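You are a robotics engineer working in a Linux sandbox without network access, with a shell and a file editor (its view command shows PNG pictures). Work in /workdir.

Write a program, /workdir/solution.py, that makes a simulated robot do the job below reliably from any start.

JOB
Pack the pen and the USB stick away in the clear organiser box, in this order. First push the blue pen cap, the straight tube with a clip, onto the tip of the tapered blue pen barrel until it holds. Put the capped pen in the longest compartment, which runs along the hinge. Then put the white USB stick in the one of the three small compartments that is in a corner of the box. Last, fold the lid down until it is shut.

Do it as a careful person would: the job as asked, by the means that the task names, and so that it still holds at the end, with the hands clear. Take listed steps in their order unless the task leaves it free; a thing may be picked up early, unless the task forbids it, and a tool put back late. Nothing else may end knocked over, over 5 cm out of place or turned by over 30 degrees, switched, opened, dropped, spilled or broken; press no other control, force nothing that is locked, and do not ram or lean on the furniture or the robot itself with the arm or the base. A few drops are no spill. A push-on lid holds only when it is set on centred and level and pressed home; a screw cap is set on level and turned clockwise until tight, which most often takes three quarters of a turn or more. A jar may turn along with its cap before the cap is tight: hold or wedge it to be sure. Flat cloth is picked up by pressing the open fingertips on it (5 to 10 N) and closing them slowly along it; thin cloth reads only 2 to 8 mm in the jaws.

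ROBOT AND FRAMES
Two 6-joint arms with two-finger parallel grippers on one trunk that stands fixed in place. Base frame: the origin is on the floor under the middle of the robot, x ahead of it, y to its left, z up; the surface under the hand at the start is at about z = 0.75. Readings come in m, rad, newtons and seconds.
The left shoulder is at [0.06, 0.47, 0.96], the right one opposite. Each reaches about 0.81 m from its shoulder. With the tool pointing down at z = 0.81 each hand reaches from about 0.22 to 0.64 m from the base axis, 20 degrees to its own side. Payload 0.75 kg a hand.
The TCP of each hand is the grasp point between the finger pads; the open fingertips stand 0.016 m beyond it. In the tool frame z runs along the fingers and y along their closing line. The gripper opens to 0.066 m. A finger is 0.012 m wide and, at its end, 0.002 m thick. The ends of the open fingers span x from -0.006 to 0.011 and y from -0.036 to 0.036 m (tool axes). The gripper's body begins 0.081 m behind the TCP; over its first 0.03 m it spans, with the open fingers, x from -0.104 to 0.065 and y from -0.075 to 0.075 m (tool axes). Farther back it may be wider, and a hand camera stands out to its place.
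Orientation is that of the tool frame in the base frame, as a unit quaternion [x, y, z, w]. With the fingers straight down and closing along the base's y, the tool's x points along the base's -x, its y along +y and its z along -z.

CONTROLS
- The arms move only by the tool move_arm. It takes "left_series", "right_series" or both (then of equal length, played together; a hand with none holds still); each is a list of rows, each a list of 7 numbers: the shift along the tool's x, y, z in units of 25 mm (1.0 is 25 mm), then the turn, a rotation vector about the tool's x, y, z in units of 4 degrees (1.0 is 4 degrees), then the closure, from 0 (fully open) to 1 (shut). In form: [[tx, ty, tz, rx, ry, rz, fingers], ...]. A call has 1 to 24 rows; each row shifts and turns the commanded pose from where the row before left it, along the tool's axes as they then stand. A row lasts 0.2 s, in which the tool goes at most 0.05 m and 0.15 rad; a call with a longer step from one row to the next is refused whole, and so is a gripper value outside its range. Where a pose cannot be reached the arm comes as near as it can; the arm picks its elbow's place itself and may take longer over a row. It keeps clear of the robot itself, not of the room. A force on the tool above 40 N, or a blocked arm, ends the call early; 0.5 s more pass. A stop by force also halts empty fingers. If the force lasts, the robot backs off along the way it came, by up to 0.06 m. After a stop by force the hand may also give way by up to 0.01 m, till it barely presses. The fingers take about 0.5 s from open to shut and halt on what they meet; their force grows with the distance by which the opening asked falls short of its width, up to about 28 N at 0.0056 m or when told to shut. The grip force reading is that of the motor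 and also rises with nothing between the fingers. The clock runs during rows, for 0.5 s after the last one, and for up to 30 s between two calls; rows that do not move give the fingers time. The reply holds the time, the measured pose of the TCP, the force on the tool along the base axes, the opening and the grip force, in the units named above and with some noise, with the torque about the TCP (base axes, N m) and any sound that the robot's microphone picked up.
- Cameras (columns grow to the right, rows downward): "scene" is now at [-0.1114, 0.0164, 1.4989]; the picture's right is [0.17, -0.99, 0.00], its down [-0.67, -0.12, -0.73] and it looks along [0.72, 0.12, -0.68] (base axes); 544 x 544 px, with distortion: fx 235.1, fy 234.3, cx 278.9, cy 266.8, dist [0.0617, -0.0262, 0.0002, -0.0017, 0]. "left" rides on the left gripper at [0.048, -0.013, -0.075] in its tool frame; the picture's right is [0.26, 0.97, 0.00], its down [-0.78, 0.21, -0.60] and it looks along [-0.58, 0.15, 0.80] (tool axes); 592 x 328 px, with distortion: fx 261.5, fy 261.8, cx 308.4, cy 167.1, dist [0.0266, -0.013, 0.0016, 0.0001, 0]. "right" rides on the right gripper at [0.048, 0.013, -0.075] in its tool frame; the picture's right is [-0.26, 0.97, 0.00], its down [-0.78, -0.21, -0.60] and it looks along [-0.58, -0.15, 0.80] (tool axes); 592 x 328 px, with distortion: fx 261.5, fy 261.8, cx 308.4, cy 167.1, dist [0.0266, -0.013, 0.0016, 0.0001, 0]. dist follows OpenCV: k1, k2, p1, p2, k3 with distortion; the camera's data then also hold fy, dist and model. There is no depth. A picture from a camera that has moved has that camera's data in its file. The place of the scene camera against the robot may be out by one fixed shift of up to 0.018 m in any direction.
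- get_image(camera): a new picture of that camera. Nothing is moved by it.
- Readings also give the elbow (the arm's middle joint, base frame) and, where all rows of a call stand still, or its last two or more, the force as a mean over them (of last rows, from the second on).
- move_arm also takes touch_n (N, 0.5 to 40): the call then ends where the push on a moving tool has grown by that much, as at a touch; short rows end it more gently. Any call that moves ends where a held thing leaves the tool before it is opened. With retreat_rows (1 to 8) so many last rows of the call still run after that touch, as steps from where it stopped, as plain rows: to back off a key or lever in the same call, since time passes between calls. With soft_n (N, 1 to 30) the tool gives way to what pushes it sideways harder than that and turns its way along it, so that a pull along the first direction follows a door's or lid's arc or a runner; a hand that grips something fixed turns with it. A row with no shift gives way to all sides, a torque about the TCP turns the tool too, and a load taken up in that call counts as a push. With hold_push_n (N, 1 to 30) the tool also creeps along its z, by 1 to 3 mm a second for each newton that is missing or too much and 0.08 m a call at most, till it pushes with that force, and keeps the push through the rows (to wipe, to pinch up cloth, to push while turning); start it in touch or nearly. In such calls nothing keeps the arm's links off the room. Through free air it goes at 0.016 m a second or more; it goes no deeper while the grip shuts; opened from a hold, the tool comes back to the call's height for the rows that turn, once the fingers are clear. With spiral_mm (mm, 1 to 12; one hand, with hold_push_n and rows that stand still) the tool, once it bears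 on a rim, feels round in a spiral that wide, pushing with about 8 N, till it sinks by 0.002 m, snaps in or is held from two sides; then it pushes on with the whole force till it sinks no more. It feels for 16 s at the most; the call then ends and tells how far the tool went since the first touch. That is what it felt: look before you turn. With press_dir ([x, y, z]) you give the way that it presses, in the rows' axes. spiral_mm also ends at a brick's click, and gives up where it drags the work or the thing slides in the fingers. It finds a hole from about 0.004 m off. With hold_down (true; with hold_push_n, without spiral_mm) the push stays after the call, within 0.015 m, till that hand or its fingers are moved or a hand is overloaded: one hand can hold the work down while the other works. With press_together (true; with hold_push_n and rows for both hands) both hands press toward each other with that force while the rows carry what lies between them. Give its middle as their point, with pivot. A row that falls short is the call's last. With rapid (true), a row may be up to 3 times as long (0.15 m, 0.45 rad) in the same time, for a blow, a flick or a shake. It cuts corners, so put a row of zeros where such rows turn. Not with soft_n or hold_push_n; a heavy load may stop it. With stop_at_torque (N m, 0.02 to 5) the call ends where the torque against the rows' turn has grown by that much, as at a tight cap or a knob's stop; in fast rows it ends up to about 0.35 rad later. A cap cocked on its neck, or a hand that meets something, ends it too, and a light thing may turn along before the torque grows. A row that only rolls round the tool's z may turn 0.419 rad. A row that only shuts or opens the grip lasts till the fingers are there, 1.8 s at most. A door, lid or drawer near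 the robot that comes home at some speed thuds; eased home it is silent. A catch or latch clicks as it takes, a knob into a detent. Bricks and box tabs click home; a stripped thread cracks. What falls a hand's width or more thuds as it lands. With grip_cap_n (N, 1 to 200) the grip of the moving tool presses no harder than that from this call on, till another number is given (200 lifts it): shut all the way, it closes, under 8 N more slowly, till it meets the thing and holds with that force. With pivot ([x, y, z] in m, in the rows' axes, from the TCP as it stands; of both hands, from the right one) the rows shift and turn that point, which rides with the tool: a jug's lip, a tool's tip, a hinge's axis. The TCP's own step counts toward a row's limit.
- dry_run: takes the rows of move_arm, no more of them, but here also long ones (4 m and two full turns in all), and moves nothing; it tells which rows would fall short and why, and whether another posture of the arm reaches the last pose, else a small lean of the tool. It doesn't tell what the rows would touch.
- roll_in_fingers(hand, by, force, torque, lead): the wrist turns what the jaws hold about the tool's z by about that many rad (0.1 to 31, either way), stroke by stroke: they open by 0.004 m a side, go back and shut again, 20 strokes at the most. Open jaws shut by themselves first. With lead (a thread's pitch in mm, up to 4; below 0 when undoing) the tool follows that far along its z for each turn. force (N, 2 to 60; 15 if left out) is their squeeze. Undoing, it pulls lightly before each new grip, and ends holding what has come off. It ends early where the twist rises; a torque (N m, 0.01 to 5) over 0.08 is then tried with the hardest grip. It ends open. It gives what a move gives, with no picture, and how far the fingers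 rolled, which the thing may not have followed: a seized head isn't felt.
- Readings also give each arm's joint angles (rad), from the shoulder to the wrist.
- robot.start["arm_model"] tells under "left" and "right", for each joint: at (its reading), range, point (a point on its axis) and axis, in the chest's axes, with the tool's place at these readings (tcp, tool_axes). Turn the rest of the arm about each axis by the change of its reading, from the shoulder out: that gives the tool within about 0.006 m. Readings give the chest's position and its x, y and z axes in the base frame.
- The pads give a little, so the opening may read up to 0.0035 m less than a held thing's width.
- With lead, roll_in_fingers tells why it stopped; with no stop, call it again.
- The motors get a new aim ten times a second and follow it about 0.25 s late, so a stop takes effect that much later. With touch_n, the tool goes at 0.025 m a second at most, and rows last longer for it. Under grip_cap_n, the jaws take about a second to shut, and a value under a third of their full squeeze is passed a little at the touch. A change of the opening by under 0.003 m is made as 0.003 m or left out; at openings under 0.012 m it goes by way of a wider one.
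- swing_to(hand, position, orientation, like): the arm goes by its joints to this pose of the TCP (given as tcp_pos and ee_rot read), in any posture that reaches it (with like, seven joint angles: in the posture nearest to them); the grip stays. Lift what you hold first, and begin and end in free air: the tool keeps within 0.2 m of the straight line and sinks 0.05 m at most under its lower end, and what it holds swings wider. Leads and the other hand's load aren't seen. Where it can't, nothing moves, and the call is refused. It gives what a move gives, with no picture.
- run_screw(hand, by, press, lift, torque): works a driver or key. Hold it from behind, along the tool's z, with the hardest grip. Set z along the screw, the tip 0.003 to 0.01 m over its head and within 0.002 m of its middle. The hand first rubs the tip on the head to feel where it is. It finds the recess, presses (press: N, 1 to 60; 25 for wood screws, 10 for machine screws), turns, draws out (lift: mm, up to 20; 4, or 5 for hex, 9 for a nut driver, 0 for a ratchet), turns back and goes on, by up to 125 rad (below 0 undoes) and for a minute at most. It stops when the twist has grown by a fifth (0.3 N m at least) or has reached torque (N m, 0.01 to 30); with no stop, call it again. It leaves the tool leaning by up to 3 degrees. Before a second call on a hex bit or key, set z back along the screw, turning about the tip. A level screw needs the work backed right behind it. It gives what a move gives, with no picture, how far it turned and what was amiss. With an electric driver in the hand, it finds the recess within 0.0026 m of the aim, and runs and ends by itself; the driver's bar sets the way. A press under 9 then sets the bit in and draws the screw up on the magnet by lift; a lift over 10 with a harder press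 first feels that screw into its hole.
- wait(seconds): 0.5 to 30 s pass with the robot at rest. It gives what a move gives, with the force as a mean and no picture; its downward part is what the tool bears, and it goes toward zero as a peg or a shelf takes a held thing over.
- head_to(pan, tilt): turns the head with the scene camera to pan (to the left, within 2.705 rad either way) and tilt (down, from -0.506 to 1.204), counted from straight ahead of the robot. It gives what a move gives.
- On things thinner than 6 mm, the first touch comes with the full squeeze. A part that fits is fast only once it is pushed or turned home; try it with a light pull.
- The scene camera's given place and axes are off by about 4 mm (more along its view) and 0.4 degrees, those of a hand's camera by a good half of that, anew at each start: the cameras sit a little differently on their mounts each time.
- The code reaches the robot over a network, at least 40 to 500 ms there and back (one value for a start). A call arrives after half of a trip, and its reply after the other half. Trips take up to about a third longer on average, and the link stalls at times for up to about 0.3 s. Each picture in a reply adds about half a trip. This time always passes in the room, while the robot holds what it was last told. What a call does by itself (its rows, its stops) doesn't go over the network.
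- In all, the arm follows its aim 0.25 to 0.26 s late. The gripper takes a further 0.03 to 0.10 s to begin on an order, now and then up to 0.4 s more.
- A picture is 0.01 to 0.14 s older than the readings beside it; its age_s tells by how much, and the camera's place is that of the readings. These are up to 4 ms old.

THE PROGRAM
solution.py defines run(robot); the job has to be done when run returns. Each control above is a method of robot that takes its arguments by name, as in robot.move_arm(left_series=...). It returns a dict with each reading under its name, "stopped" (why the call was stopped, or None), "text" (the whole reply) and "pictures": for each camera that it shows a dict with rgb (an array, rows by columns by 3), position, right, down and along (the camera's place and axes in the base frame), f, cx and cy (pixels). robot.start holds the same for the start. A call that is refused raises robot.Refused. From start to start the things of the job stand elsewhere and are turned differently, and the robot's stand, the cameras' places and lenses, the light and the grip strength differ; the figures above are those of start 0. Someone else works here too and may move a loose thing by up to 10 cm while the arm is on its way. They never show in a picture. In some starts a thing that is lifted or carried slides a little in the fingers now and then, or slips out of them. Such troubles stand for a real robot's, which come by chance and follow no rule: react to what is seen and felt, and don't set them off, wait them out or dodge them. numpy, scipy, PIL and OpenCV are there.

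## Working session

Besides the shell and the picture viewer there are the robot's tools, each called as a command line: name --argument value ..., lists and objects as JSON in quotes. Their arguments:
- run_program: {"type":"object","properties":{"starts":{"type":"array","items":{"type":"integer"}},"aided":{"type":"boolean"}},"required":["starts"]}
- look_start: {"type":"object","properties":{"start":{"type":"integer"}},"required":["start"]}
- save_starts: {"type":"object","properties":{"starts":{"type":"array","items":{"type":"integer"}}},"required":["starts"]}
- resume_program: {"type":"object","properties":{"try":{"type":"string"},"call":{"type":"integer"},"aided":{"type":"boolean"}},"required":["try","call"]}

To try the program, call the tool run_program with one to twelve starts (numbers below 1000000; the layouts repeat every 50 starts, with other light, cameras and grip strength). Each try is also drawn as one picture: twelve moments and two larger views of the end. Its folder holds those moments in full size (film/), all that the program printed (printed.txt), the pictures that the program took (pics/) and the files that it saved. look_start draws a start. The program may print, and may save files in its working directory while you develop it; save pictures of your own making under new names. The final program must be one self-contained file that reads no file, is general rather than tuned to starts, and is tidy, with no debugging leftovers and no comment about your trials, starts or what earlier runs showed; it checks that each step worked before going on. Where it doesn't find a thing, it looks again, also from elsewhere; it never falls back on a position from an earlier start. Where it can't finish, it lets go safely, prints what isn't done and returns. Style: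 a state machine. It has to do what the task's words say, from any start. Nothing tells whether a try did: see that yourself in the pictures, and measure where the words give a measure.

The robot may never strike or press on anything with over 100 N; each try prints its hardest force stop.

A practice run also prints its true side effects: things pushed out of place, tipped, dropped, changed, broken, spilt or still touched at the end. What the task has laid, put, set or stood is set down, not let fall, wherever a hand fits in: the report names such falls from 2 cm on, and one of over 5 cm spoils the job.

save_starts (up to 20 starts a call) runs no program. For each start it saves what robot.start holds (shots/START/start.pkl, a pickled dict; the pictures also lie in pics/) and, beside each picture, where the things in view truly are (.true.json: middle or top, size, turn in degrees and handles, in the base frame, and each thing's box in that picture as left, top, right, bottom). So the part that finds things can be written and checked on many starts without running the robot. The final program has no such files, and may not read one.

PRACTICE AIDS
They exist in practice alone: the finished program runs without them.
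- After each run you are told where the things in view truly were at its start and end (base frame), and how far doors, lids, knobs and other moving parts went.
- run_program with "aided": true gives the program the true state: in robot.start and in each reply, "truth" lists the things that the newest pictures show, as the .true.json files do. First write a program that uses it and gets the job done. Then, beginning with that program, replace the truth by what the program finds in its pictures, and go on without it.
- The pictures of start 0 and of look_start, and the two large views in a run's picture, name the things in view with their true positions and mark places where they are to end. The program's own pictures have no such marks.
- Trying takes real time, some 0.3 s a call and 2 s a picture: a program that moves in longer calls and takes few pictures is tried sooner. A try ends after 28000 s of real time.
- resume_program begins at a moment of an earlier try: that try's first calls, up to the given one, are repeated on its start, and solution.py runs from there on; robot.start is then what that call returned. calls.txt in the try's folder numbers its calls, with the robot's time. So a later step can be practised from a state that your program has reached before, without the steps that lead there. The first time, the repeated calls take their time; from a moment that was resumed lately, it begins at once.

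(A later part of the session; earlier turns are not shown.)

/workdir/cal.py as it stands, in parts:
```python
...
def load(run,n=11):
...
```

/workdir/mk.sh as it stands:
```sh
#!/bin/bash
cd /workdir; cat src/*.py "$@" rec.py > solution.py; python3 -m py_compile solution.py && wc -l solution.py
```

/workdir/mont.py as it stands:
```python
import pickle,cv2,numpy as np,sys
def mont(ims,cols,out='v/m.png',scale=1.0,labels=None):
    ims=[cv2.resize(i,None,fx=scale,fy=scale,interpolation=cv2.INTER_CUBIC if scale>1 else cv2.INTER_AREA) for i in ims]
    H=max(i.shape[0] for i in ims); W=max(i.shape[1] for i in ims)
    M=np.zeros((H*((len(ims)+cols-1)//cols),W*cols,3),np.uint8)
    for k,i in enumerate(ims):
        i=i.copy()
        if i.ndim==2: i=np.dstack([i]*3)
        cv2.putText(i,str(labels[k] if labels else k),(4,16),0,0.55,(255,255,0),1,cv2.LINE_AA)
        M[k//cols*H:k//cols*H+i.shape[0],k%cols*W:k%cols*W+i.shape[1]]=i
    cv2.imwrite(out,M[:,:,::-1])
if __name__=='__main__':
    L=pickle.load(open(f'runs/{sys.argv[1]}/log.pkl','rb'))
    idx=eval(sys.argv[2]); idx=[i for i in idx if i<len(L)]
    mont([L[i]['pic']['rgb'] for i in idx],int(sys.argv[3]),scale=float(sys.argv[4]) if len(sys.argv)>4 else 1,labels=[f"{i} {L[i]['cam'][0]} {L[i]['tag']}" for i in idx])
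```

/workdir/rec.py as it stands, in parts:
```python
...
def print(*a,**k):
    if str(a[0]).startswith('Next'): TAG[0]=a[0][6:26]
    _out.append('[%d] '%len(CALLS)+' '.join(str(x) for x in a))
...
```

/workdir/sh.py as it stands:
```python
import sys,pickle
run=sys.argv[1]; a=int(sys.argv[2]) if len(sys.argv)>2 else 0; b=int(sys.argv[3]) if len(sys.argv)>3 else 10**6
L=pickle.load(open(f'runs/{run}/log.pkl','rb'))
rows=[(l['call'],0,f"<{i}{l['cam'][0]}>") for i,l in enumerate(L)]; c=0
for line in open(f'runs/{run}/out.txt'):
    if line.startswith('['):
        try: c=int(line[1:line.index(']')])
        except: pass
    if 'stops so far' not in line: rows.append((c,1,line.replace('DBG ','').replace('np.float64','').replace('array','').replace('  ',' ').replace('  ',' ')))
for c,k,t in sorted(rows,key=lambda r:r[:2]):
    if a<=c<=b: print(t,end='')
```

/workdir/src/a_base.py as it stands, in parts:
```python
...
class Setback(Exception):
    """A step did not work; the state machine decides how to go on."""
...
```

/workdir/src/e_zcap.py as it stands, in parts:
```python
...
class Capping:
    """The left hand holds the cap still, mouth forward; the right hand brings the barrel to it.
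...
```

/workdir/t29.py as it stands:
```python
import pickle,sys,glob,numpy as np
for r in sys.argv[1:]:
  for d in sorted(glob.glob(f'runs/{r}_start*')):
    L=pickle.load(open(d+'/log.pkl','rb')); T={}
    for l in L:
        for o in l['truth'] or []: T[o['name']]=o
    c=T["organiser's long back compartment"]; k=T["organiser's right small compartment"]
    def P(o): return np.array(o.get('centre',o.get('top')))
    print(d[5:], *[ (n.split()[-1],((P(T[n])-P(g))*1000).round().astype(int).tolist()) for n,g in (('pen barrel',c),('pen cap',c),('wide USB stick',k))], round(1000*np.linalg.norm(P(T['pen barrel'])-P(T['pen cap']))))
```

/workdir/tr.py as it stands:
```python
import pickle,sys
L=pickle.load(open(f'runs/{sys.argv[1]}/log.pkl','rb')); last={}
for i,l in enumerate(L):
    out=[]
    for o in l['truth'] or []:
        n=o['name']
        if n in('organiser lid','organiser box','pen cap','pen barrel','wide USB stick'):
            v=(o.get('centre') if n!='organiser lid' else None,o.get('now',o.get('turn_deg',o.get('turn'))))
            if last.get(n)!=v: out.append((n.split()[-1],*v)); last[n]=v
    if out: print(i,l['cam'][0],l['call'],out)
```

run_program --starts '[57,66,67,68,69,70,71,72,73,74,75,76]' --aided true

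```text
start 57: the program ran to its end; ended at 317 s after 142 calls; force stops 0; side effects: none; picture: runs/027_start57/film.png
truly, at the start (base frame, m): pen barrel middle [0.29, -0.05, 0.756], turned -90.0 degrees; organiser's long back compartment top [0.504, -0.032, 0.752], turned -90.0 degrees; wide USB stick middle [0.359, -0.362, 0.755], turned -154.0 degrees; organiser's right small compartment top [0.411, -0.106, 0.752], turned -90.0 degrees; organiser lid middle [0.564, 0.02, 0.904], turned to 86.0 degrees (shut 0.0, open 191.0); organiser latch middle [0.543, 0.02, 1.01], turned to 26.0 degrees (shut 0.0, open 80.0); pen cap middle [0.259, 0.1, 0.758], turned -90.0 degrees; organiser box middle [0.457, 0.02, 0.777], turned -90.0 degrees
truly, at the end (base frame, m): pen barrel middle [0.539, -0.094, 0.759], turned 175.0 degrees; organiser's long back compartment top [0.505, -0.033, 0.752], turned -90.0 degrees; wide USB stick middle [0.413, -0.107, 0.757], turned 92.0 degrees; organiser's right small compartment top [0.411, -0.108, 0.752], turned -90.0 degrees; organiser lid middle [0.46, 0.019, 0.813], turned to -0.0 degrees (shut 0.0, open 191.0); organiser latch middle [0.353, 0.019, 0.8], turned to 26.0 degrees (shut 0.0, open 80.0); organiser box middle [0.458, 0.019, 0.777], turned -90.0 degrees
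truly, parts that move: organiser lid turns from 0 (shut) to 191 (open) degrees: 86 at the start, -0 to 86.1 on the way, -0 at the end; organiser latch turns from 0 (shut) to 80 (open) degrees: 26 at the start, 26 to 26 on the way, 26 at the end
[142] Done: the capped pen and the USB stick are in their compartments and the lid is shut.

start 66: the program ran to its end; ended at 237 s after 149 calls; force stops 0; side effects: none; picture: runs/027_start66/film.png
truly, at the start (base frame, m): pen barrel middle [0.34, 0.0, 0.756], turned -90.0 degrees; organiser's long back compartment top [0.554, 0.018, 0.752], turned -90.0 degrees; wide USB stick middle [0.47, -0.269, 0.755], turned 66.0 degrees; organiser's right small compartment top [0.461, -0.056, 0.752], turned -90.0 degrees; organiser lid middle [0.614, 0.07, 0.904], turned to 86.0 degrees (shut 0.0, open 191.0); organiser latch middle [0.593, 0.07, 1.01], turned to 26.0 degrees (shut 0.0, open 80.0); pen cap middle [0.309, 0.15, 0.758], turned -90.0 degrees; organiser box middle [0.507, 0.07, 0.777], turned -90.0 degrees
truly, at the end (base frame, m): pen barrel middle [0.572, 0.04, 0.759], turned 0.0 degrees; organiser's long back compartment top [0.556, 0.016, 0.752], turned -90.0 degrees; wide USB stick middle [0.465, -0.061, 0.757], turned 87.0 degrees; organiser's right small compartment top [0.462, -0.058, 0.752], turned -90.0 degrees; organiser lid middle [0.511, 0.068, 0.813], turned to -0.0 degrees (shut 0.0, open 191.0); organiser latch middle [0.405, 0.068, 0.8], turned to 26.0 degrees (shut 0.0, open 80.0); organiser box middle [0.509, 0.068, 0.777], turned -90.0 degrees
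truly, parts that move: organiser lid turns from 0 (shut) to 191 (open) degrees: 86 at the start, -0 to 86.1 on the way, -0 at the end; organiser latch turns from 0 (shut) to 80 (open) degrees: 26 at the start, 26 to 26 on the way, 26 at the end
[149] Done: the capped pen and the USB stick are in their compartments and the lid is shut.

start 67: the program ran to its end; ended at 221 s after 141 calls; force stops 0; side effects: none; picture: runs/027_start67/film.png
truly, at the start (base frame, m): pen barrel middle [0.29, 0.05, 0.756], turned -90.0 degrees; organiser's long back compartment top [0.504, 0.068, 0.752], turned -90.0 degrees; wide USB stick middle [0.456, -0.202, 0.755], turned -28.0 degrees; organiser's right small compartment top [0.411, -0.006, 0.752], turned -90.0 degrees; organiser lid middle [0.564, 0.12, 0.904], turned to 86.0 degrees (shut 0.0, open 191.0); organiser latch middle [0.543, 0.12, 1.01], turned to 26.0 degrees (shut 0.0, open 80.0); pen cap middle [0.259, 0.2, 0.758], turned -90.0 degrees; organiser box middle [0.457, 0.12, 0.777], turned -90.0 degrees
truly, at the end (base frame, m): pen barrel middle [0.539, 0.125, 0.759], turned -179.0 degrees; organiser's long back compartment top [0.506, 0.067, 0.752], turned -90.0 degrees; wide USB stick middle [0.42, -0.014, 0.757], turned -90.0 degrees; organiser's right small compartment top [0.412, -0.008, 0.752], turned -90.0 degrees; organiser lid middle [0.461, 0.119, 0.813], turned to -0.0 degrees (shut 0.0, open 191.0); organiser latch middle [0.355, 0.118, 0.8], turned to 26.0 degrees (shut 0.0, open 80.0); organiser box middle [0.459, 0.119, 0.777], turned -90.0 degrees
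truly, parts that move: organiser lid turns from 0 (shut) to 191 (open) degrees: 86 at the start, -0 to 86 on the way, -0 at the end; organiser latch turns from 0 (shut) to 80 (open) degrees: 26 at the start, 26 to 26 on the way, 26 at the end
[141] Done: the capped pen and the USB stick are in their compartments and the lid is shut.

start 68: the program ran to its end; ended at 287 s after 145 calls; force stops 0; side effects: none; picture: runs/027_start68/film.png
truly, at the start (base frame, m): pen barrel middle [0.29, 0.05, 0.756], turned -90.0 degrees; organiser's long back compartment top [0.504, 0.068, 0.752], turned -90.0 degrees; wide USB stick middle [0.477, -0.156, 0.755], turned -177.0 degrees; organiser's right small compartment top [0.411, -0.006, 0.752], turned -90.0 degrees; organiser lid middle [0.564, 0.12, 0.904], turned to 86.0 degrees (shut 0.0, open 191.0); organiser latch middle [0.543, 0.12, 1.01], turned to 26.0 degrees (shut 0.0, open 80.0); pen cap middle [0.259, 0.2, 0.758], turned -90.0 degrees; organiser box middle [0.457, 0.12, 0.777], turned -90.0 degrees
truly, at the end (base frame, m): pen barrel middle [0.546, 0.123, 0.759], turned 178.0 degrees; organiser's long back compartment top [0.507, 0.066, 0.752], turned -90.0 degrees; wide USB stick middle [0.416, -0.014, 0.757], turned 90.0 degrees; organiser's right small compartment top [0.413, -0.009, 0.752], turned -90.0 degrees; organiser lid middle [0.462, 0.118, 0.813], turned to -0.0 degrees (shut 0.0, open 191.0); organiser box middle [0.459, 0.118, 0.777], turned -90.0 degrees
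truly, parts that move: organiser lid turns from 0 (shut) to 191 (open) degrees: 86 at the start, -0 to 86 on the way, -0 at the end; organiser latch turns from 0 (shut) to 80 (open) degrees: 26 at the start, 26 to 26 on the way, 26 at the end
[145] Done: the capped pen and the USB stick are in their compartments and the lid is shut.

start 69: the program ran to its end; ended at 256 s after 140 calls; force stops 0; side effects: none; picture: runs/027_start69/film.png
truly, at the start (base frame, m): pen barrel middle [0.29, -0.05, 0.756], turned -90.0 degrees; organiser's long back compartment top [0.504, -0.032, 0.752], turned -90.0 degrees; wide USB stick middle [0.475, -0.202, 0.755], turned -109.0 degrees; organiser's right small compartment top [0.411, -0.106, 0.752], turned -90.0 degrees; organiser lid middle [0.564, 0.02, 0.904], turned to 86.0 degrees (shut 0.0, open 191.0); organiser latch middle [0.543, 0.02, 1.01], turned to 26.0 degrees (shut 0.0, open 80.0); pen cap middle [0.259, 0.1, 0.758], turned -90.0 degrees; organiser box middle [0.457, 0.02, 0.777], turned -90.0 degrees
truly, at the end (base frame, m): pen barrel middle [0.534, -0.095, 0.759], turned 178.0 degrees; organiser's long back compartment top [0.506, -0.034, 0.752], turned -90.0 degrees; wide USB stick middle [0.417, -0.11, 0.757], turned -91.0 degrees; organiser's right small compartment top [0.412, -0.108, 0.752], turned -90.0 degrees; organiser lid middle [0.461, 0.018, 0.813], turned to -0.0 degrees (shut 0.0, open 191.0); organiser box middle [0.459, 0.018, 0.777], turned -90.0 degrees
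truly, parts that move: organiser lid turns from 0 (shut) to 191 (open) degrees: 86 at the start, -0 to 86 on the way, -0 at the end; organiser latch turns from 0 (shut) to 80 (open) degrees: 26 at the start, 26 to 26 on the way, 26 at the end
[140] Done: the capped pen and the USB stick are in their compartments and the lid is shut.

start 70: the program ran to its end; ended at 253 s after 143 calls; force stops 0; side effects: none; picture: runs/027_start70/film.png
truly, at the start (base frame, m): pen barrel middle [0.29, 0.0, 0.756], turned -90.0 degrees; organiser's long back compartment top [0.504, 0.018, 0.752], turned -90.0 degrees; wide USB stick middle [0.32, -0.267, 0.755], turned 15.0 degrees; organiser's right small compartment top [0.411, -0.056, 0.752], turned -90.0 degrees; organiser lid middle [0.564, 0.07, 0.904], turned to 86.0 degrees (shut 0.0, open 191.0); organiser latch middle [0.543, 0.07, 1.01], turned to 26.0 degrees (shut 0.0, open 80.0); pen cap middle [0.259, 0.15, 0.758], turned -90.0 degrees; organiser box middle [0.457, 0.07, 0.777], turned -90.0 degrees
truly, at the end (base frame, m): pen barrel middle [0.543, 0.077, 0.759], turned -179.0 degrees; organiser's long back compartment top [0.505, 0.018, 0.752], turned -90.0 degrees; wide USB stick middle [0.415, -0.059, 0.757], turned 94.0 degrees; organiser's right small compartment top [0.411, -0.057, 0.752], turned -90.0 degrees; organiser lid middle [0.46, 0.07, 0.813], turned to -0.0 degrees (shut 0.0, open 191.0); organiser box middle [0.458, 0.07, 0.777], turned -90.0 degrees
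truly, parts that move: organiser lid turns from 0 (shut) to 191 (open) degrees: 86 at the start, -0 to 86 on the way, -0 at the end; organiser latch turns from 0 (shut) to 80 (open) degrees: 26 at the start, 26 to 26 on the way, 26 at the end
[143] Done: the capped pen and the USB stick are in their compartments and the lid is shut.

start 71: the program ran to its end; ended at 250 s after 135 calls; force stops 0; side effects: none; picture: runs/027_start71/film.png
truly, at the start (base frame, m): pen barrel middle [0.29, 0.0, 0.756], turned -90.0 degrees; organiser's long back compartment top [0.504, 0.018, 0.752], turned -90.0 degrees; wide USB stick middle [0.417, -0.296, 0.755], turned 132.0 degrees; organiser's right small compartment top [0.411, -0.056, 0.752], turned -90.0 degrees; organiser lid middle [0.564, 0.07, 0.904], turned to 86.0 degrees (shut 0.0, open 191.0); organiser latch middle [0.543, 0.07, 1.01], turned to 26.0 degrees (shut 0.0, open 80.0); pen cap middle [0.259, 0.15, 0.758], turned -90.0 degrees; organiser box middle [0.457, 0.07, 0.777], turned -90.0 degrees
truly, at the end (base frame, m): pen barrel middle [0.544, 0.075, 0.759], turned -179.0 degrees; organiser's long back compartment top [0.506, 0.016, 0.752], turned -90.0 degrees; wide USB stick middle [0.416, -0.061, 0.757], turned 91.0 degrees; organiser's right small compartment top [0.412, -0.058, 0.752], turned -90.0 degrees; organiser lid middle [0.461, 0.068, 0.813], turned to -0.0 degrees (shut 0.0, open 191.0); organiser latch middle [0.354, 0.068, 0.8], turned to 26.0 degrees (shut 0.0, open 80.0); organiser box middle [0.459, 0.068, 0.777], turned -90.0 degrees
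truly, parts that move: organiser lid turns from 0 (shut) to 191 (open) degrees: 86 at the start, -0 to 86 on the way, -0 at the end; organiser latch turns from 0 (shut) to 80 (open) degrees: 26 at the start, 26 to 26 on the way, 26 at the end
[135] Done: the capped pen and the USB stick are in their compartments and the lid is shut.

start 72: the program ran to its end; ended at 233 s after 144 calls; force stops 0; side effects: none; picture: runs/027_start72/film.png
truly, at the start (base frame, m): pen barrel middle [0.29, 0.0, 0.756], turned -90.0 degrees; organiser's long back compartment top [0.504, 0.018, 0.752], turned -90.0 degrees; wide USB stick middle [0.481, -0.213, 0.755], turned 50.0 degrees; organiser's right small compartment top [0.411, -0.056, 0.752], turned -90.0 degrees; organiser lid middle [0.564, 0.07, 0.904], turned to 86.0 degrees (shut 0.0, open 191.0); organiser latch middle [0.543, 0.07, 1.01], turned to 26.0 degrees (shut 0.0, open 80.0); pen cap middle [0.259, 0.15, 0.758], turned -90.0 degrees; organiser box middle [0.457, 0.07, 0.777], turned -90.0 degrees
truly, at the end (base frame, m): pen barrel middle [0.546, 0.074, 0.759], turned 179.0 degrees; organiser's long back compartment top [0.506, 0.016, 0.752], turned -90.0 degrees; wide USB stick middle [0.415, -0.063, 0.757], turned 90.0 degrees; organiser's right small compartment top [0.412, -0.058, 0.752], turned -90.0 degrees; organiser lid middle [0.462, 0.068, 0.813], turned to -0.0 degrees (shut 0.0, open 191.0); organiser box middle [0.459, 0.068, 0.777], turned -90.0 degrees
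truly, parts that move: organiser lid turns from 0 (shut) to 191 (open) degrees: 86 at the start, -0 to 86 on the way, -0 at the end; organiser latch turns from 0 (shut) to 80 (open) degrees: 26 at the start, 26 to 26 on the way, 26 at the end
[144] Done: the capped pen and the USB stick are in their compartments and the lid is shut.

start 73: the program ran to its end; ended at 231 s after 141 calls; force stops 0; side effects: none; picture: runs/027_start73/film.png
truly, at the start (base frame, m): pen barrel middle [0.29, 0.0, 0.756], turned -90.0 degrees; organiser's long back compartment top [0.504, 0.018, 0.752], turned -90.0 degrees; wide USB stick middle [0.336, -0.262, 0.755], turned -36.0 degrees; organiser's right small compartment top [0.411, -0.056, 0.752], turned -90.0 degrees; organiser lid middle [0.564, 0.07, 0.904], turned to 86.0 degrees (shut 0.0, open 191.0); organiser latch middle [0.543, 0.07, 1.01], turned to 26.0 degrees (shut 0.0, open 80.0); pen cap middle [0.259, 0.15, 0.758], turned -90.0 degrees; organiser box middle [0.457, 0.07, 0.777], turned -90.0 degrees
truly, at the end (base frame, m): pen barrel middle [0.543, 0.074, 0.759], turned -178.0 degrees; organiser's long back compartment top [0.506, 0.017, 0.752], turned -90.0 degrees; wide USB stick middle [0.414, -0.064, 0.757], turned -93.0 degrees; organiser's right small compartment top [0.412, -0.058, 0.752], turned -90.0 degrees; organiser lid middle [0.461, 0.068, 0.813], turned to -0.0 degrees (shut 0.0, open 191.0); organiser latch middle [0.354, 0.068, 0.8], turned to 26.0 degrees (shut 0.0, open 80.0); organiser box middle [0.459, 0.068, 0.777], turned -90.0 degrees
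truly, parts that move: organiser lid turns from 0 (shut) to 191 (open) degrees: 86 at the start, -0 to 86 on the way, -0 at the end; organiser latch turns from 0 (shut) to 80 (open) degrees: 26 at the start, 26 to 26 on the way, 26 at the end
[141] Done: the capped pen and the USB stick are in their compartments and the lid is shut.

start 74: the program ran to its end; ended at 248 s after 137 calls; force stops 0; side effects: none; picture: runs/027_start74/film.png
truly, at the start (base frame, m): pen barrel middle [0.29, 0.0, 0.756], turned -90.0 degrees; organiser's long back compartment top [0.504, 0.018, 0.752], turned -90.0 degrees; wide USB stick middle [0.305, -0.112, 0.755], turned -5.0 degrees; organiser's right small compartment top [0.411, -0.056, 0.752], turned -90.0 degrees; organiser lid middle [0.564, 0.07, 0.904], turned to 86.0 degrees (shut 0.0, open 191.0); organiser latch middle [0.543, 0.07, 1.01], turned to 26.0 degrees (shut 0.0, open 80.0); pen cap middle [0.259, 0.15, 0.758], turned -90.0 degrees; organiser box middle [0.457, 0.07, 0.777], turned -90.0 degrees
truly, at the end (base frame, m): pen barrel middle [0.543, -0.042, 0.759], turned -179.0 degrees; organiser's long back compartment top [0.506, 0.017, 0.752], turned -90.0 degrees; wide USB stick middle [0.414, -0.065, 0.757], turned -87.0 degrees; organiser's right small compartment top [0.412, -0.058, 0.752], turned -90.0 degrees; organiser lid middle [0.461, 0.068, 0.813], turned to -0.0 degrees (shut 0.0, open 191.0); organiser latch middle [0.354, 0.068, 0.8], turned to 26.0 degrees (shut 0.0, open 80.0); organiser box middle [0.458, 0.068, 0.777], turned -90.0 degrees
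truly, parts that move: organiser lid turns from 0 (shut) to 191 (open) degrees: 86 at the start, -0 to 86 on the way, -0 at the end; organiser latch turns from 0 (shut) to 80 (open) degrees: 26 at the start, 26 to 26 on the way, 26 at the end
[137] Done: the capped pen and the USB stick are in their compartments and the lid is shut.

start 75: the program ran to its end; ended at 272 s after 141 calls; force stops 0; side effects: none; picture: runs/027_start75/film.png
truly, at the start (base frame, m): pen barrel middle [0.29, 0.0, 0.756], turned -90.0 degrees; organiser's long back compartment top [0.504, 0.018, 0.752], turned -90.0 degrees; wide USB stick middle [0.461, -0.176, 0.755], turned 117.0 degrees; organiser's right small compartment top [0.411, -0.056, 0.752], turned -90.0 degrees; organiser lid middle [0.564, 0.07, 0.904], turned to 86.0 degrees (shut 0.0, open 191.0); organiser latch middle [0.543, 0.07, 1.01], turned to 26.0 degrees (shut 0.0, open 80.0); pen cap middle [0.259, 0.15, 0.758], turned -90.0 degrees; organiser box middle [0.457, 0.07, 0.777], turned -90.0 degrees
truly, at the end (base frame, m): pen barrel middle [0.533, 0.078, 0.759], turned -175.0 degrees; organiser's long back compartment top [0.505, 0.017, 0.752], turned -90.0 degrees; wide USB stick middle [0.412, -0.055, 0.757], turned 91.0 degrees; organiser's right small compartment top [0.411, -0.058, 0.752], turned -90.0 degrees; organiser lid middle [0.46, 0.069, 0.813], turned to -0.0 degrees (shut 0.0, open 191.0); organiser latch middle [0.353, 0.069, 0.8], turned to 26.0 degrees (shut 0.0, open 80.0); organiser box middle [0.458, 0.069, 0.777], turned -90.0 degrees
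truly, parts that move: organiser lid turns from 0 (shut) to 191 (open) degrees: 86 at the start, -0 to 86 on the way, -0 at the end; organiser latch turns from 0 (shut) to 80 (open) degrees: 26 at the start, 26 to 26 on the way, 26 at the end
[141] Done: the capped pen and the USB stick are in their compartments and the lid is shut.

start 76: the program ran to its end; ended at 246 s after 136 calls; force stops 0; side effects: none; picture: runs/027_start76/film.png
truly, at the start (base frame, m): pen barrel middle [0.29, -0.05, 0.756], turned -90.0 degrees; organiser's long back compartment top [0.504, -0.032, 0.752], turned -90.0 degrees; wide USB stick middle [0.249, -0.316, 0.755], turned 151.0 degrees; organiser's right small compartment top [0.411, -0.106, 0.752], turned -90.0 degrees; organiser lid middle [0.564, 0.02, 0.904], turned to 86.0 degrees (shut 0.0, open 191.0); organiser latch middle [0.543, 0.02, 1.01], turned to 26.0 degrees (shut 0.0, open 80.0); pen cap middle [0.259, 0.1, 0.758], turned -90.0 degrees; organiser box middle [0.457, 0.02, 0.777], turned -90.0 degrees
truly, at the end (base frame, m): pen barrel middle [0.529, -0.094, 0.759], turned 178.0 degrees; organiser's long back compartment top [0.506, -0.034, 0.752], turned -90.0 degrees; wide USB stick middle [0.417, -0.109, 0.757], turned 90.0 degrees; organiser's right small compartment top [0.412, -0.109, 0.752], turned -90.0 degrees; organiser lid middle [0.461, 0.018, 0.813], turned to -0.0 degrees (shut 0.0, open 191.0); organiser latch middle [0.354, 0.018, 0.8], turned to 26.0 degrees (shut 0.0, open 80.0); organiser box middle [0.459, 0.018, 0.777], turned -90.0 degrees; white lobby remote middle [0.55, 0.5, 0.759], turned -90.0 degrees
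truly, parts that move: organiser lid turns from 0 (shut) to 191 (open) degrees: 86 at the start, -0 to 86 on the way, -0 at the end; organiser latch turns from 0 (shut) to 80 (open) degrees: 26 at the start, 26 to 26 on the way, 26 at the end; power key slides from 0 (shut) to 1 (open) mm: -0 at the start, -0 to -0 on the way, -0 at the end
[136] Done: the capped pen and the USB stick are in their compartments and the lid is shut.
```

```bash
cd /workdir; python3 t29.py 027; for r in runs/*start7; do echo $r; cat $r/printed.txt | cut -c1-100 | tail -4; done; python3 sh.py 023_start7 98 135 | cut -c1-160; python3 tr.py 023_start7 | grep stick | cut -c1-200
```

```text
027_start57 ('barrel', [34, -60, 7]) ('cap', [39, -18, 6]) ('stick', [2, 0, 5]) 42
027_start66 ('barrel', [15, 24, 7]) ('cap', [16, 67, 8]) ('stick', [3, -3, 5]) 43
027_start67 ('barrel', [33, 59, 7]) ('cap', [34, 16, 8]) ('stick', [8, -6, 5]) 43
027_start68 ('barrel', [40, 58, 7]) ('cap', [39, 14, 7]) ('stick', [4, -6, 5]) 44
027_start69 ('barrel', [28, -61, 7]) ('cap', [31, -18, 7]) ('stick', [5, -2, 5]) 43
027_start70 ('barrel', [38, 59, 7]) ('cap', [40, 16, 7]) ('stick', [4, -2, 5]) 43
027_start71 ('barrel', [38, 59, 7]) ('cap', [40, 16, 7]) ('stick', [4, -3, 5]) 43
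027_start72 ('barrel', [40, 57, 7]) ('cap', [40, 14, 7]) ('stick', [2, -5, 5]) 43
027_start73 ('barrel', [37, 58, 7]) ('cap', [39, 15, 7]) ('stick', [2, -7, 5]) 43
027_start74 ('barrel', [37, -58, 7]) ('cap', [38, -15, 6]) ('stick', [3, -7, 5]) 43
027_start75 ('barrel', [28, 61, 7]) ('cap', [31, 18, 8]) ('stick', [1, 2, 5]) 43
027_start76 ('barrel', [23, -60, 7]) ('cap', [26, -17, 7]) ('stick', [5, -1, 5]) 43
runs/016_start7
[89] TEXT heard: snap
[115] Setback: a straight move is out of reach.
[167] TEXT heard: thud
[180] Done: the capped pen and the USB stick are in their compartments and the lid is shut.
runs/018_start7
    rig.fingers(arm,STRADDLE); self.go(arm,poses[0]); rig.line({arm:poses[1]},0.01)
                                           ~~~~~^^^
TypeError: 'NoneType' object is not subscriptable

runs/023_start7
[116] TEXT stopped in row 8 (right hand): the held thing left the tool; the commanded pose is now th
[116] Setback: a move was stopped: stopped in row 8 (right hand): the held thing left the tool; the 
[163] TEXT heard: thud
[172] Done: the capped pen and the USB stick are in their compartments and the lid is shut.
<26s>[99] box [-0.  -0.0001 0. ] 155
[99] hints [(([ 0.372, -0.362]), 0.6)]
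<27r>[101] patch [ 0.3674 -0.3604 0.757 ] 0.0486 0.0216 0.41
[101] lying [ 0.3629 -0.3626 0.7555] -154.5508471117699
<28r>[105] again [[-0.  -0.0002]] [0.14]
[110] touch [-0. -1.1 -0.7 -2.4 -0.1 -4.9] [-2.6 -2.5 5.5]
[111] on [-0. -1. 0. -2.4 -0.1 -4.9]
[112] opening 0.0234 33.7
<29r>[114] Next: put the USB stick in the corner compartment.
<30s>[115] box [ 0.0001 -0.0001 0.0004] 154
[115] stow right 22.123196048686978 0.006594222103838168
[116] STOPPED stopped in row 8 (right hand): the held thing left the tool; the commanded pose is now the measured one
[116] TEXT stopped in row 8 (right hand): the held thing left the tool; the commanded pose is now the measured one
[116] Setback: a move was stopped: stopped in row 8 (right hand): the held thing left the tool; the commanded pose is now the measured one.
[120] Next: pick up the USB stick.
<31s>[121] box [-0.0001 0.  0.0008] 154
[121] hints [(([ 0.378, -0.327]), 0.1)]
<32r>[124] patch [ 0.3731 -0.3244 0.757 ] 0.049 0.0216 0.33
[124] lying [ 0.3693 -0.3276 0.7555] -140.0159297743303
<33r>[127] again [[-0.0013 0.0015]] [0.36]
[132] touch [-0.2 -0.7 -0. -1.1 1.8 -2.3] [ 0.3 -0.6 4.1]
[133] on [-0.4 -0.8 -0. 0.1 4.3 -2.3]
[134] opening 0.0227 33.0
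0 s 5 [('barrel', [0.29, -0.05, 0.756], None), ('stick', [0.359, -0.362, 0.755], None), ('lid', None, 86.0), ('cap', [0.259, 0.1, 0.758], None), ('box', [0.457, 0.02, 0.777], None)]
29 r 114 [('stick', [0.36, -0.365, 0.787], None)]
30 s 115 [('stick', [0.361, -0.365, 0.787], None)]
31 s 121 [('stick', [0.366, -0.327, 0.755], None)]
34 r 136 [('stick', [0.365, -0.327, 0.786], None)]
36 s 139 [('stick', [0.408, -0.104, 0.834], None)]
37 r 148 [('stick', [0.413, -0.104, 0.757], None)]
```

```bash
cd /workdir; cat > x4.py <<'E'

# ---- practice only: by the cap's place, either the join always fails (to see the giving up) or the x2 troubles
_enter=Capping.enter
def _enter2(self):
    _enter(self)
    if self.rig.robot.start.get('truth') and [o for o in self.rig.robot.start['truth'] if o['name']=='organiser box'][0]['centre'][0]>0.5: raise Setback('TEST join')
Capping.enter=_enter2
E
./mk.sh x2.py x4.py
```

```text
1689 solution.py
```

run_program --starts '[3,10,27,6]' --aided true

```text
start 3: the program ran to its end; ended at 337 s after 216 calls; force stops 0; side effects: none; picture: runs/028_start3/film.png
truly, at the start (base frame, m): pen barrel middle [0.29, 0.0, 0.756], turned -90.0 degrees; organiser's long back compartment top [0.504, 0.018, 0.752], turned -90.0 degrees; wide USB stick middle [0.347, -0.149, 0.755], turned 31.0 degrees; organiser's right small compartment top [0.411, -0.056, 0.752], turned -90.0 degrees; organiser lid middle [0.564, 0.07, 0.904], turned to 86.0 degrees (shut 0.0, open 191.0); organiser latch middle [0.543, 0.07, 1.01], turned to 26.0 degrees (shut 0.0, open 80.0); pen cap middle [0.259, 0.15, 0.758], turned -90.0 degrees; organiser box middle [0.457, 0.07, 0.777], turned -90.0 degrees
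truly, at the end (base frame, m): pen barrel middle [0.545, -0.001, 0.759], turned -177.0 degrees; organiser's long back compartment top [0.505, 0.018, 0.752], turned -90.0 degrees; wide USB stick middle [0.415, -0.051, 0.757], turned 90.0 degrees; organiser's right small compartment top [0.411, -0.057, 0.752], turned -90.0 degrees; organiser lid middle [0.46, 0.07, 0.813], turned to -0.0 degrees (shut 0.0, open 191.0); organiser box middle [0.458, 0.07, 0.777], turned -90.0 degrees
truly, parts that move: organiser lid turns from 0 (shut) to 191 (open) degrees: 86 at the start, -0 to 86.8 on the way, -0 at the end; organiser latch turns from 0 (shut) to 80 (open) degrees: 26 at the start, 26 to 26 on the way, 26 at the end
[43] Setback: TEST drop.
[77] Setback: TEST drop.
[123] Setback: TEST drop.
[216] Done: the capped pen and the USB stick are in their compartments and the lid is shut.

start 10: the program ran to its end; ended at 547 s after 339 calls; force stops 0; side effects: organiser was pushed out of place; picture: runs/028_start10/film.png
truly, at the start (base frame, m): pen barrel middle [0.29, 0.05, 0.756], turned -90.0 degrees; organiser's long back compartment top [0.504, 0.068, 0.752], turned -90.0 degrees; wide USB stick middle [0.396, -0.145, 0.755], turned -52.0 degrees; organiser's right small compartment top [0.411, -0.006, 0.752], turned -90.0 degrees; organiser lid middle [0.564, 0.12, 0.904], turned to 86.0 degrees (shut 0.0, open 191.0); organiser latch middle [0.543, 0.12, 1.01], turned to 26.0 degrees (shut 0.0, open 80.0); pen cap middle [0.259, 0.2, 0.758], turned -90.0 degrees; organiser box middle [0.457, 0.12, 0.777], turned -90.0 degrees
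truly, at the end (base frame, m): pen barrel middle [0.482, 0.109, 0.759], turned -150.0 degrees; organiser's long back compartment top [0.44, 0.107, 0.752], turned -63.0 degrees; wide USB stick middle [0.398, -0.002, 0.757], turned -66.0 degrees; organiser's right small compartment top [0.39, -0.002, 0.752], turned -63.0 degrees; organiser lid middle [0.552, 0.222, 0.772], turned to 191.9 degrees (shut 0.0, open 191.0); organiser box middle [0.374, 0.132, 0.777], turned -63.0 degrees; pen cap middle [0.461, 0.147, 0.759], turned 20.0 degrees
truly, parts that move: organiser lid turns from 0 (shut) to 191 (open) degrees: 86 at the start, 86 to 191.9 on the way, 191.9 at the end; organiser latch turns from 0 (shut) to 80 (open) degrees: 26 at the start, 26 to 26 on the way, 26 at the end
[43] Setback: TEST drop.
[82] Setback: TEST drop.
[130] Setback: TEST drop.
[219] Setback: the lid is still open.
[234] Setback: the lid is still open.
[251] Setback: the lid is still open.
[268] Setback: the lid is still open.
[285] Setback: the lid is still open.
[302] Setback: the lid is still open.
[319] Setback: the lid is still open.
[336] Setback: the lid is still open.
[339] Not done: fold the lid down; make sure that the lid is shut.

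start 27: the program ran to its end; ended at 383 s after 210 calls; force stops 0; side effects: none; picture: runs/028_start27/film.png
truly, at the start (base frame, m): pen barrel middle [0.29, 0.0, 0.756], turned -90.0 degrees; organiser's long back compartment top [0.504, 0.018, 0.752], turned -90.0 degrees; wide USB stick middle [0.391, -0.214, 0.755], turned -60.0 degrees; organiser's right small compartment top [0.411, -0.056, 0.752], turned -90.0 degrees; organiser lid middle [0.564, 0.07, 0.904], turned to 86.0 degrees (shut 0.0, open 191.0); organiser latch middle [0.543, 0.07, 1.01], turned to 26.0 degrees (shut 0.0, open 80.0); pen cap middle [0.259, 0.15, 0.758], turned -90.0 degrees; organiser box middle [0.457, 0.07, 0.777], turned -90.0 degrees
truly, at the end (base frame, m): pen barrel middle [0.538, -0.002, 0.759], turned 0.0 degrees; organiser's long back compartment top [0.506, 0.016, 0.752], turned -90.0 degrees; wide USB stick middle [0.415, -0.064, 0.757], turned -88.0 degrees; organiser's right small compartment top [0.412, -0.058, 0.752], turned -90.0 degrees; organiser lid middle [0.461, 0.068, 0.813], turned to -0.0 degrees (shut 0.0, open 191.0); organiser box middle [0.459, 0.068, 0.777], turned -90.0 degrees
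truly, parts that move: organiser lid turns from 0 (shut) to 191 (open) degrees: 86 at the start, -0 to 86 on the way, -0 at the end; organiser latch turns from 0 (shut) to 80 (open) degrees: 26 at the start, 26 to 26 on the way, 26 at the end
[43] Setback: TEST drop.
[77] Setback: TEST drop.
[123] Setback: TEST drop.
[210] Done: the capped pen and the USB stick are in their compartments and the lid is shut.

start 6: the program ran to its end; ended at 497 s after 349 calls; force stops 0; side effects: none; picture: runs/028_start6/film.png
truly, at the start (base frame, m): pen barrel middle [0.34, 0.0, 0.756], turned -90.0 degrees; organiser's long back compartment top [0.554, 0.018, 0.752], turned -90.0 degrees; wide USB stick middle [0.319, -0.062, 0.755], turned 74.0 degrees; organiser's right small compartment top [0.461, -0.056, 0.752], turned -90.0 degrees; organiser lid middle [0.614, 0.07, 0.904], turned to 86.0 degrees (shut 0.0, open 191.0); organiser latch middle [0.593, 0.07, 1.01], turned to 26.0 degrees (shut 0.0, open 80.0); pen cap middle [0.309, 0.15, 0.758], turned -90.0 degrees; organiser box middle [0.507, 0.07, 0.777], turned -90.0 degrees
truly, at the end (base frame, m): pen barrel middle [0.239, -0.001, 0.756], turned -91.0 degrees; organiser's long back compartment top [0.554, 0.018, 0.752], turned -90.0 degrees; wide USB stick middle [0.319, -0.062, 0.755], turned 74.0 degrees; organiser's right small compartment top [0.461, -0.056, 0.752], turned -90.0 degrees; organiser lid middle [0.614, 0.07, 0.904], turned to 86.0 degrees (shut 0.0, open 191.0); pen cap middle [0.24, 0.121, 0.758], turned -90.0 degrees; organiser box middle [0.507, 0.07, 0.777], turned -90.0 degrees
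truly, parts that move: organiser lid turns from 0 (shut) to 191 (open) degrees: 86 at the start, 86 to 86 on the way, 86 at the end; organiser latch turns from 0 (shut) to 80 (open) degrees: 26 at the start, 26 to 26 on the way, 26 at the end
ck: TEST drop.
[79] Setback: TEST drop.
[116] Setback: TEST join.
[136] Setback: TEST join.
[157] Setback: cap and barrel were laid down to be taken anew.
[211] Setback: TEST join.
[234] Setback: TEST join.
[255] Setback: cap and barrel were laid down to be taken anew.
[302] Setback: TEST join.
[325] Setback: TEST join.
[349] Not done: push the cap onto the barrel; put the pen in the long compartment; put the USB stick in the corner compartment; fold the lid down; make sure that the lid is shut.
```

```bash
cd /workdir; python3 sh.py 028_start10 195 260 | cut -c1-200; echo; python3 tr.py 028_start10 | tail -14 | cut -c1-220; python3 - <<'E'
import pickle
L=pickle.load(open('runs/028_start10/log.pkl','rb'))
print([(i,l['cam'][0],l['call']) for i,l in enumerate(L) if l['call']>185])
E
```

```text
<42s><43l><44l><45l><46s><47s>[212] TEXT left hand out of reach, approached as far as the arm can: row 5 (row 5: the arm would meet the robot's body; short by 0.004 m and 0.0 rad)
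[216] TEXT left hand out of reach, approached as far as the arm can: row 13 (row 13: the arm would meet the robot's body; short by 0.003 m and 0.0 rad)
[218] Next: make sure that the lid is shut.
<48s>[219] Setback: the lid is still open.
[220] Next: fold the lid down.
<49s><50s>[233] Next: make sure that the lid is shut.
<51s>[234] Setback: the lid is still open.
[236] Next: fold the lid down.
<52s><53s>[250] Next: make sure that the lid is shut.
<54s>[251] Setback: the lid is still open.
[253] Next: fold the lid down.
<55s><56s>

21 s 88 [('barrel', [0.315, 0.033, 0.756], None), ('cap', [0.255, 0.302, 0.795], None)]
23 r 93 [('cap', [0.254, 0.302, 0.795], None)]
24 l 106 [('barrel', [0.282, 0.017, 0.824], None), ('cap', [0.237, 0.042, 0.838], None)]
25 r 107 [('barrel', [0.282, 0.017, 0.825], None)]
26 l 110 [('barrel', [0.284, 0.016, 0.829], None), ('cap', [0.238, 0.042, 0.837], None)]
28 l 117 [('barrel', [0.294, 0.039, 0.837], None), ('cap', [0.239, 0.041, 0.838], None)]
30 s 136 [('barrel', [0.267, 0.015, 0.757], None), ('cap', [0.224, 0.016, 0.757], None)]
33 s 150 [('barrel', [0.267, 0.016, 0.787], None), ('cap', [0.224, 0.016, 0.788], None)]
34 s 153 [('barrel', [0.489, 0.05, 0.834], None), ('cap', [0.489, 0.093, 0.835], None)]
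35 l 162 [('barrel', [0.541, 0.049, 0.759], None), ('cap', [0.541, 0.093, 0.759], None)]
39 s 178 [('stick', [0.396, -0.146, 0.785], None)]
40 s 180 [('stick', [0.408, -0.01, 0.835], None)]
41 r 189 [('stick', [0.417, -0.009, 0.757], None)]
42 s 198 [('barrel', [0.482, 0.109, 0.759], None), ('stick', [0.398, -0.002, 0.757], None), ('lid', None, 191.9), ('box', [0.374, 0.132, 0.777], None), ('cap', [0.461, 0.147, 0.759], None)]
[(41, 'r', 189), (42, 's', 198), (43, 'l', 200), (44, 'l', 202), (45, 'l', 204), (46, 's', 206), (47, 's', 209), (48, 's', 219), (49, 's', 221), (50, 's', 224), (51, 's', 234), (52, 's', 238), (53, 's', 241), (54, 's', 251), (55, 's', 255), (56, 's', 258), (57, 's', 268), (58, 's', 272), (59, 's', 275), (60, 's', 285), (61, 's', 289), (62, 's', 292), (63, 's', 302), (64, 's', 306), (65, 's', 309), (66, 's', 319), (67, 's', 323), (68, 's', 326), (69, 's', 336)]
```

```bash
cd /workdir; python3 sh.py 028_start10 186 212 | cut -c1-200; sed -n 186,200p runs/028_start10/calls.txt | cut -c1-200; python3 - <<'E'
import pickle,numpy as np
s,C=pickle.load(open('runs/028_start10/calls.pkl','rb'))
for i in range(187,199):
    n,k,r=C[i]; print(i+1,n,list(k),r.get('t'),r.get('left_tcp_pos'),r.get('left_ft_force'),r.get('left_opening'),r.get('right_tcp_pos'),r.get('right_ft_force'))
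E
python3 mont.py 028_start10 "[40,41,42,46,48,51]" 3 0.8
```

```text
<41r>[189] Next: fold the lid down.
<42s><43l><44l><45l><46s><47s>[212] TEXT left hand out of reach, approached as far as the arm can: row 5 (row 5: the arm would meet the robot's body; short by 0.004 m and 0.0 rad)
186 269.0 s move_arm
187 270.2 s move_arm
188 272.8 s move_arm
189 272.9 s get_image
190 277.0 s move_arm
191 278.0 s move_arm
192 283.4 s move_arm
193 286.4 s move_arm
194 288.4 s move_arm
195 289.4 s move_arm
196 290.8 s move_arm
197 293.8 s move_arm
198 293.9 s get_image
199 298.3 s move_arm
200 298.4 s get_image
188 move_arm ['right_series'] 272.8 [0.2717, 0.3016, 1.0485] [2.4, -2.8, 0.3] 0.0659 [0.3965, -0.0025, 0.879] [-14.8, -29.0, -2.5]
189 get_image ['camera'] None None None None None None
190 move_arm ['right_series'] 277.0 [0.2717, 0.3016, 1.0487] [2.9, -2.9, 0.4] 0.0659 [0.2708, -0.2966, 1.0473] [7.9, 8.1, 5.8]
191 move_arm ['left_series'] 278.0 [0.2712, 0.3024, 1.0489] [-3.4, 1.3, -6.7] 0.0559 [0.2701, -0.2974, 1.0474] [9.1, 9.3, 5.7]
192 move_arm ['left_series'] 283.4 [0.4495, 0.2412, 1.054] [-12.4, 7.4, -5.8] 0.0559 [0.2697, -0.2979, 1.047] [5.8, 6.6, 3.3]
193 move_arm ['left_series'] 286.4 [0.5279, 0.2201, 1.048] [-16.3, 9.0, -5.0] 0.0559 [0.2694, -0.2981, 1.0467] [6.8, 5.9, 1.7]
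194 move_arm ['left_series'] 288.4 [0.5611, 0.2183, 0.9882] [-15.7, 9.3, -2.1] 0.0559 [0.2693, -0.2982, 1.0467] [5.1, 5.5, 1.5]
195 move_arm ['left_series'] 289.4 [0.5745, 0.2193, 1.0099] [-18.9, 10.3, -6.4] 0.0559 [0.2693, -0.2983, 1.0467] [4.7, 5.6, 1.6]
196 move_arm ['left_series'] 290.8 [0.5386, 0.2204, 1.0679] [0.2, 0.1, -11.4] 0.0562 [0.2692, -0.2983, 1.0467] [5.3, 5.3, 0.9]
197 move_arm ['left_series'] 293.8 [0.2746, 0.3011, 1.0497] [10.9, -7.0, 3.6] 0.0559 [0.2692, -0.2984, 1.0468] [4.8, 3.8, 0.5]
198 get_image ['camera'] None None None None None None
199 move_arm ['left_series'] 298.3 [0.1724, 0.1517, 0.9432] [2.5, -4.4, 6.2] 0.0559 [0.2691, -0.2985, 1.0469] [3.8, 2.4, 1.4]
```

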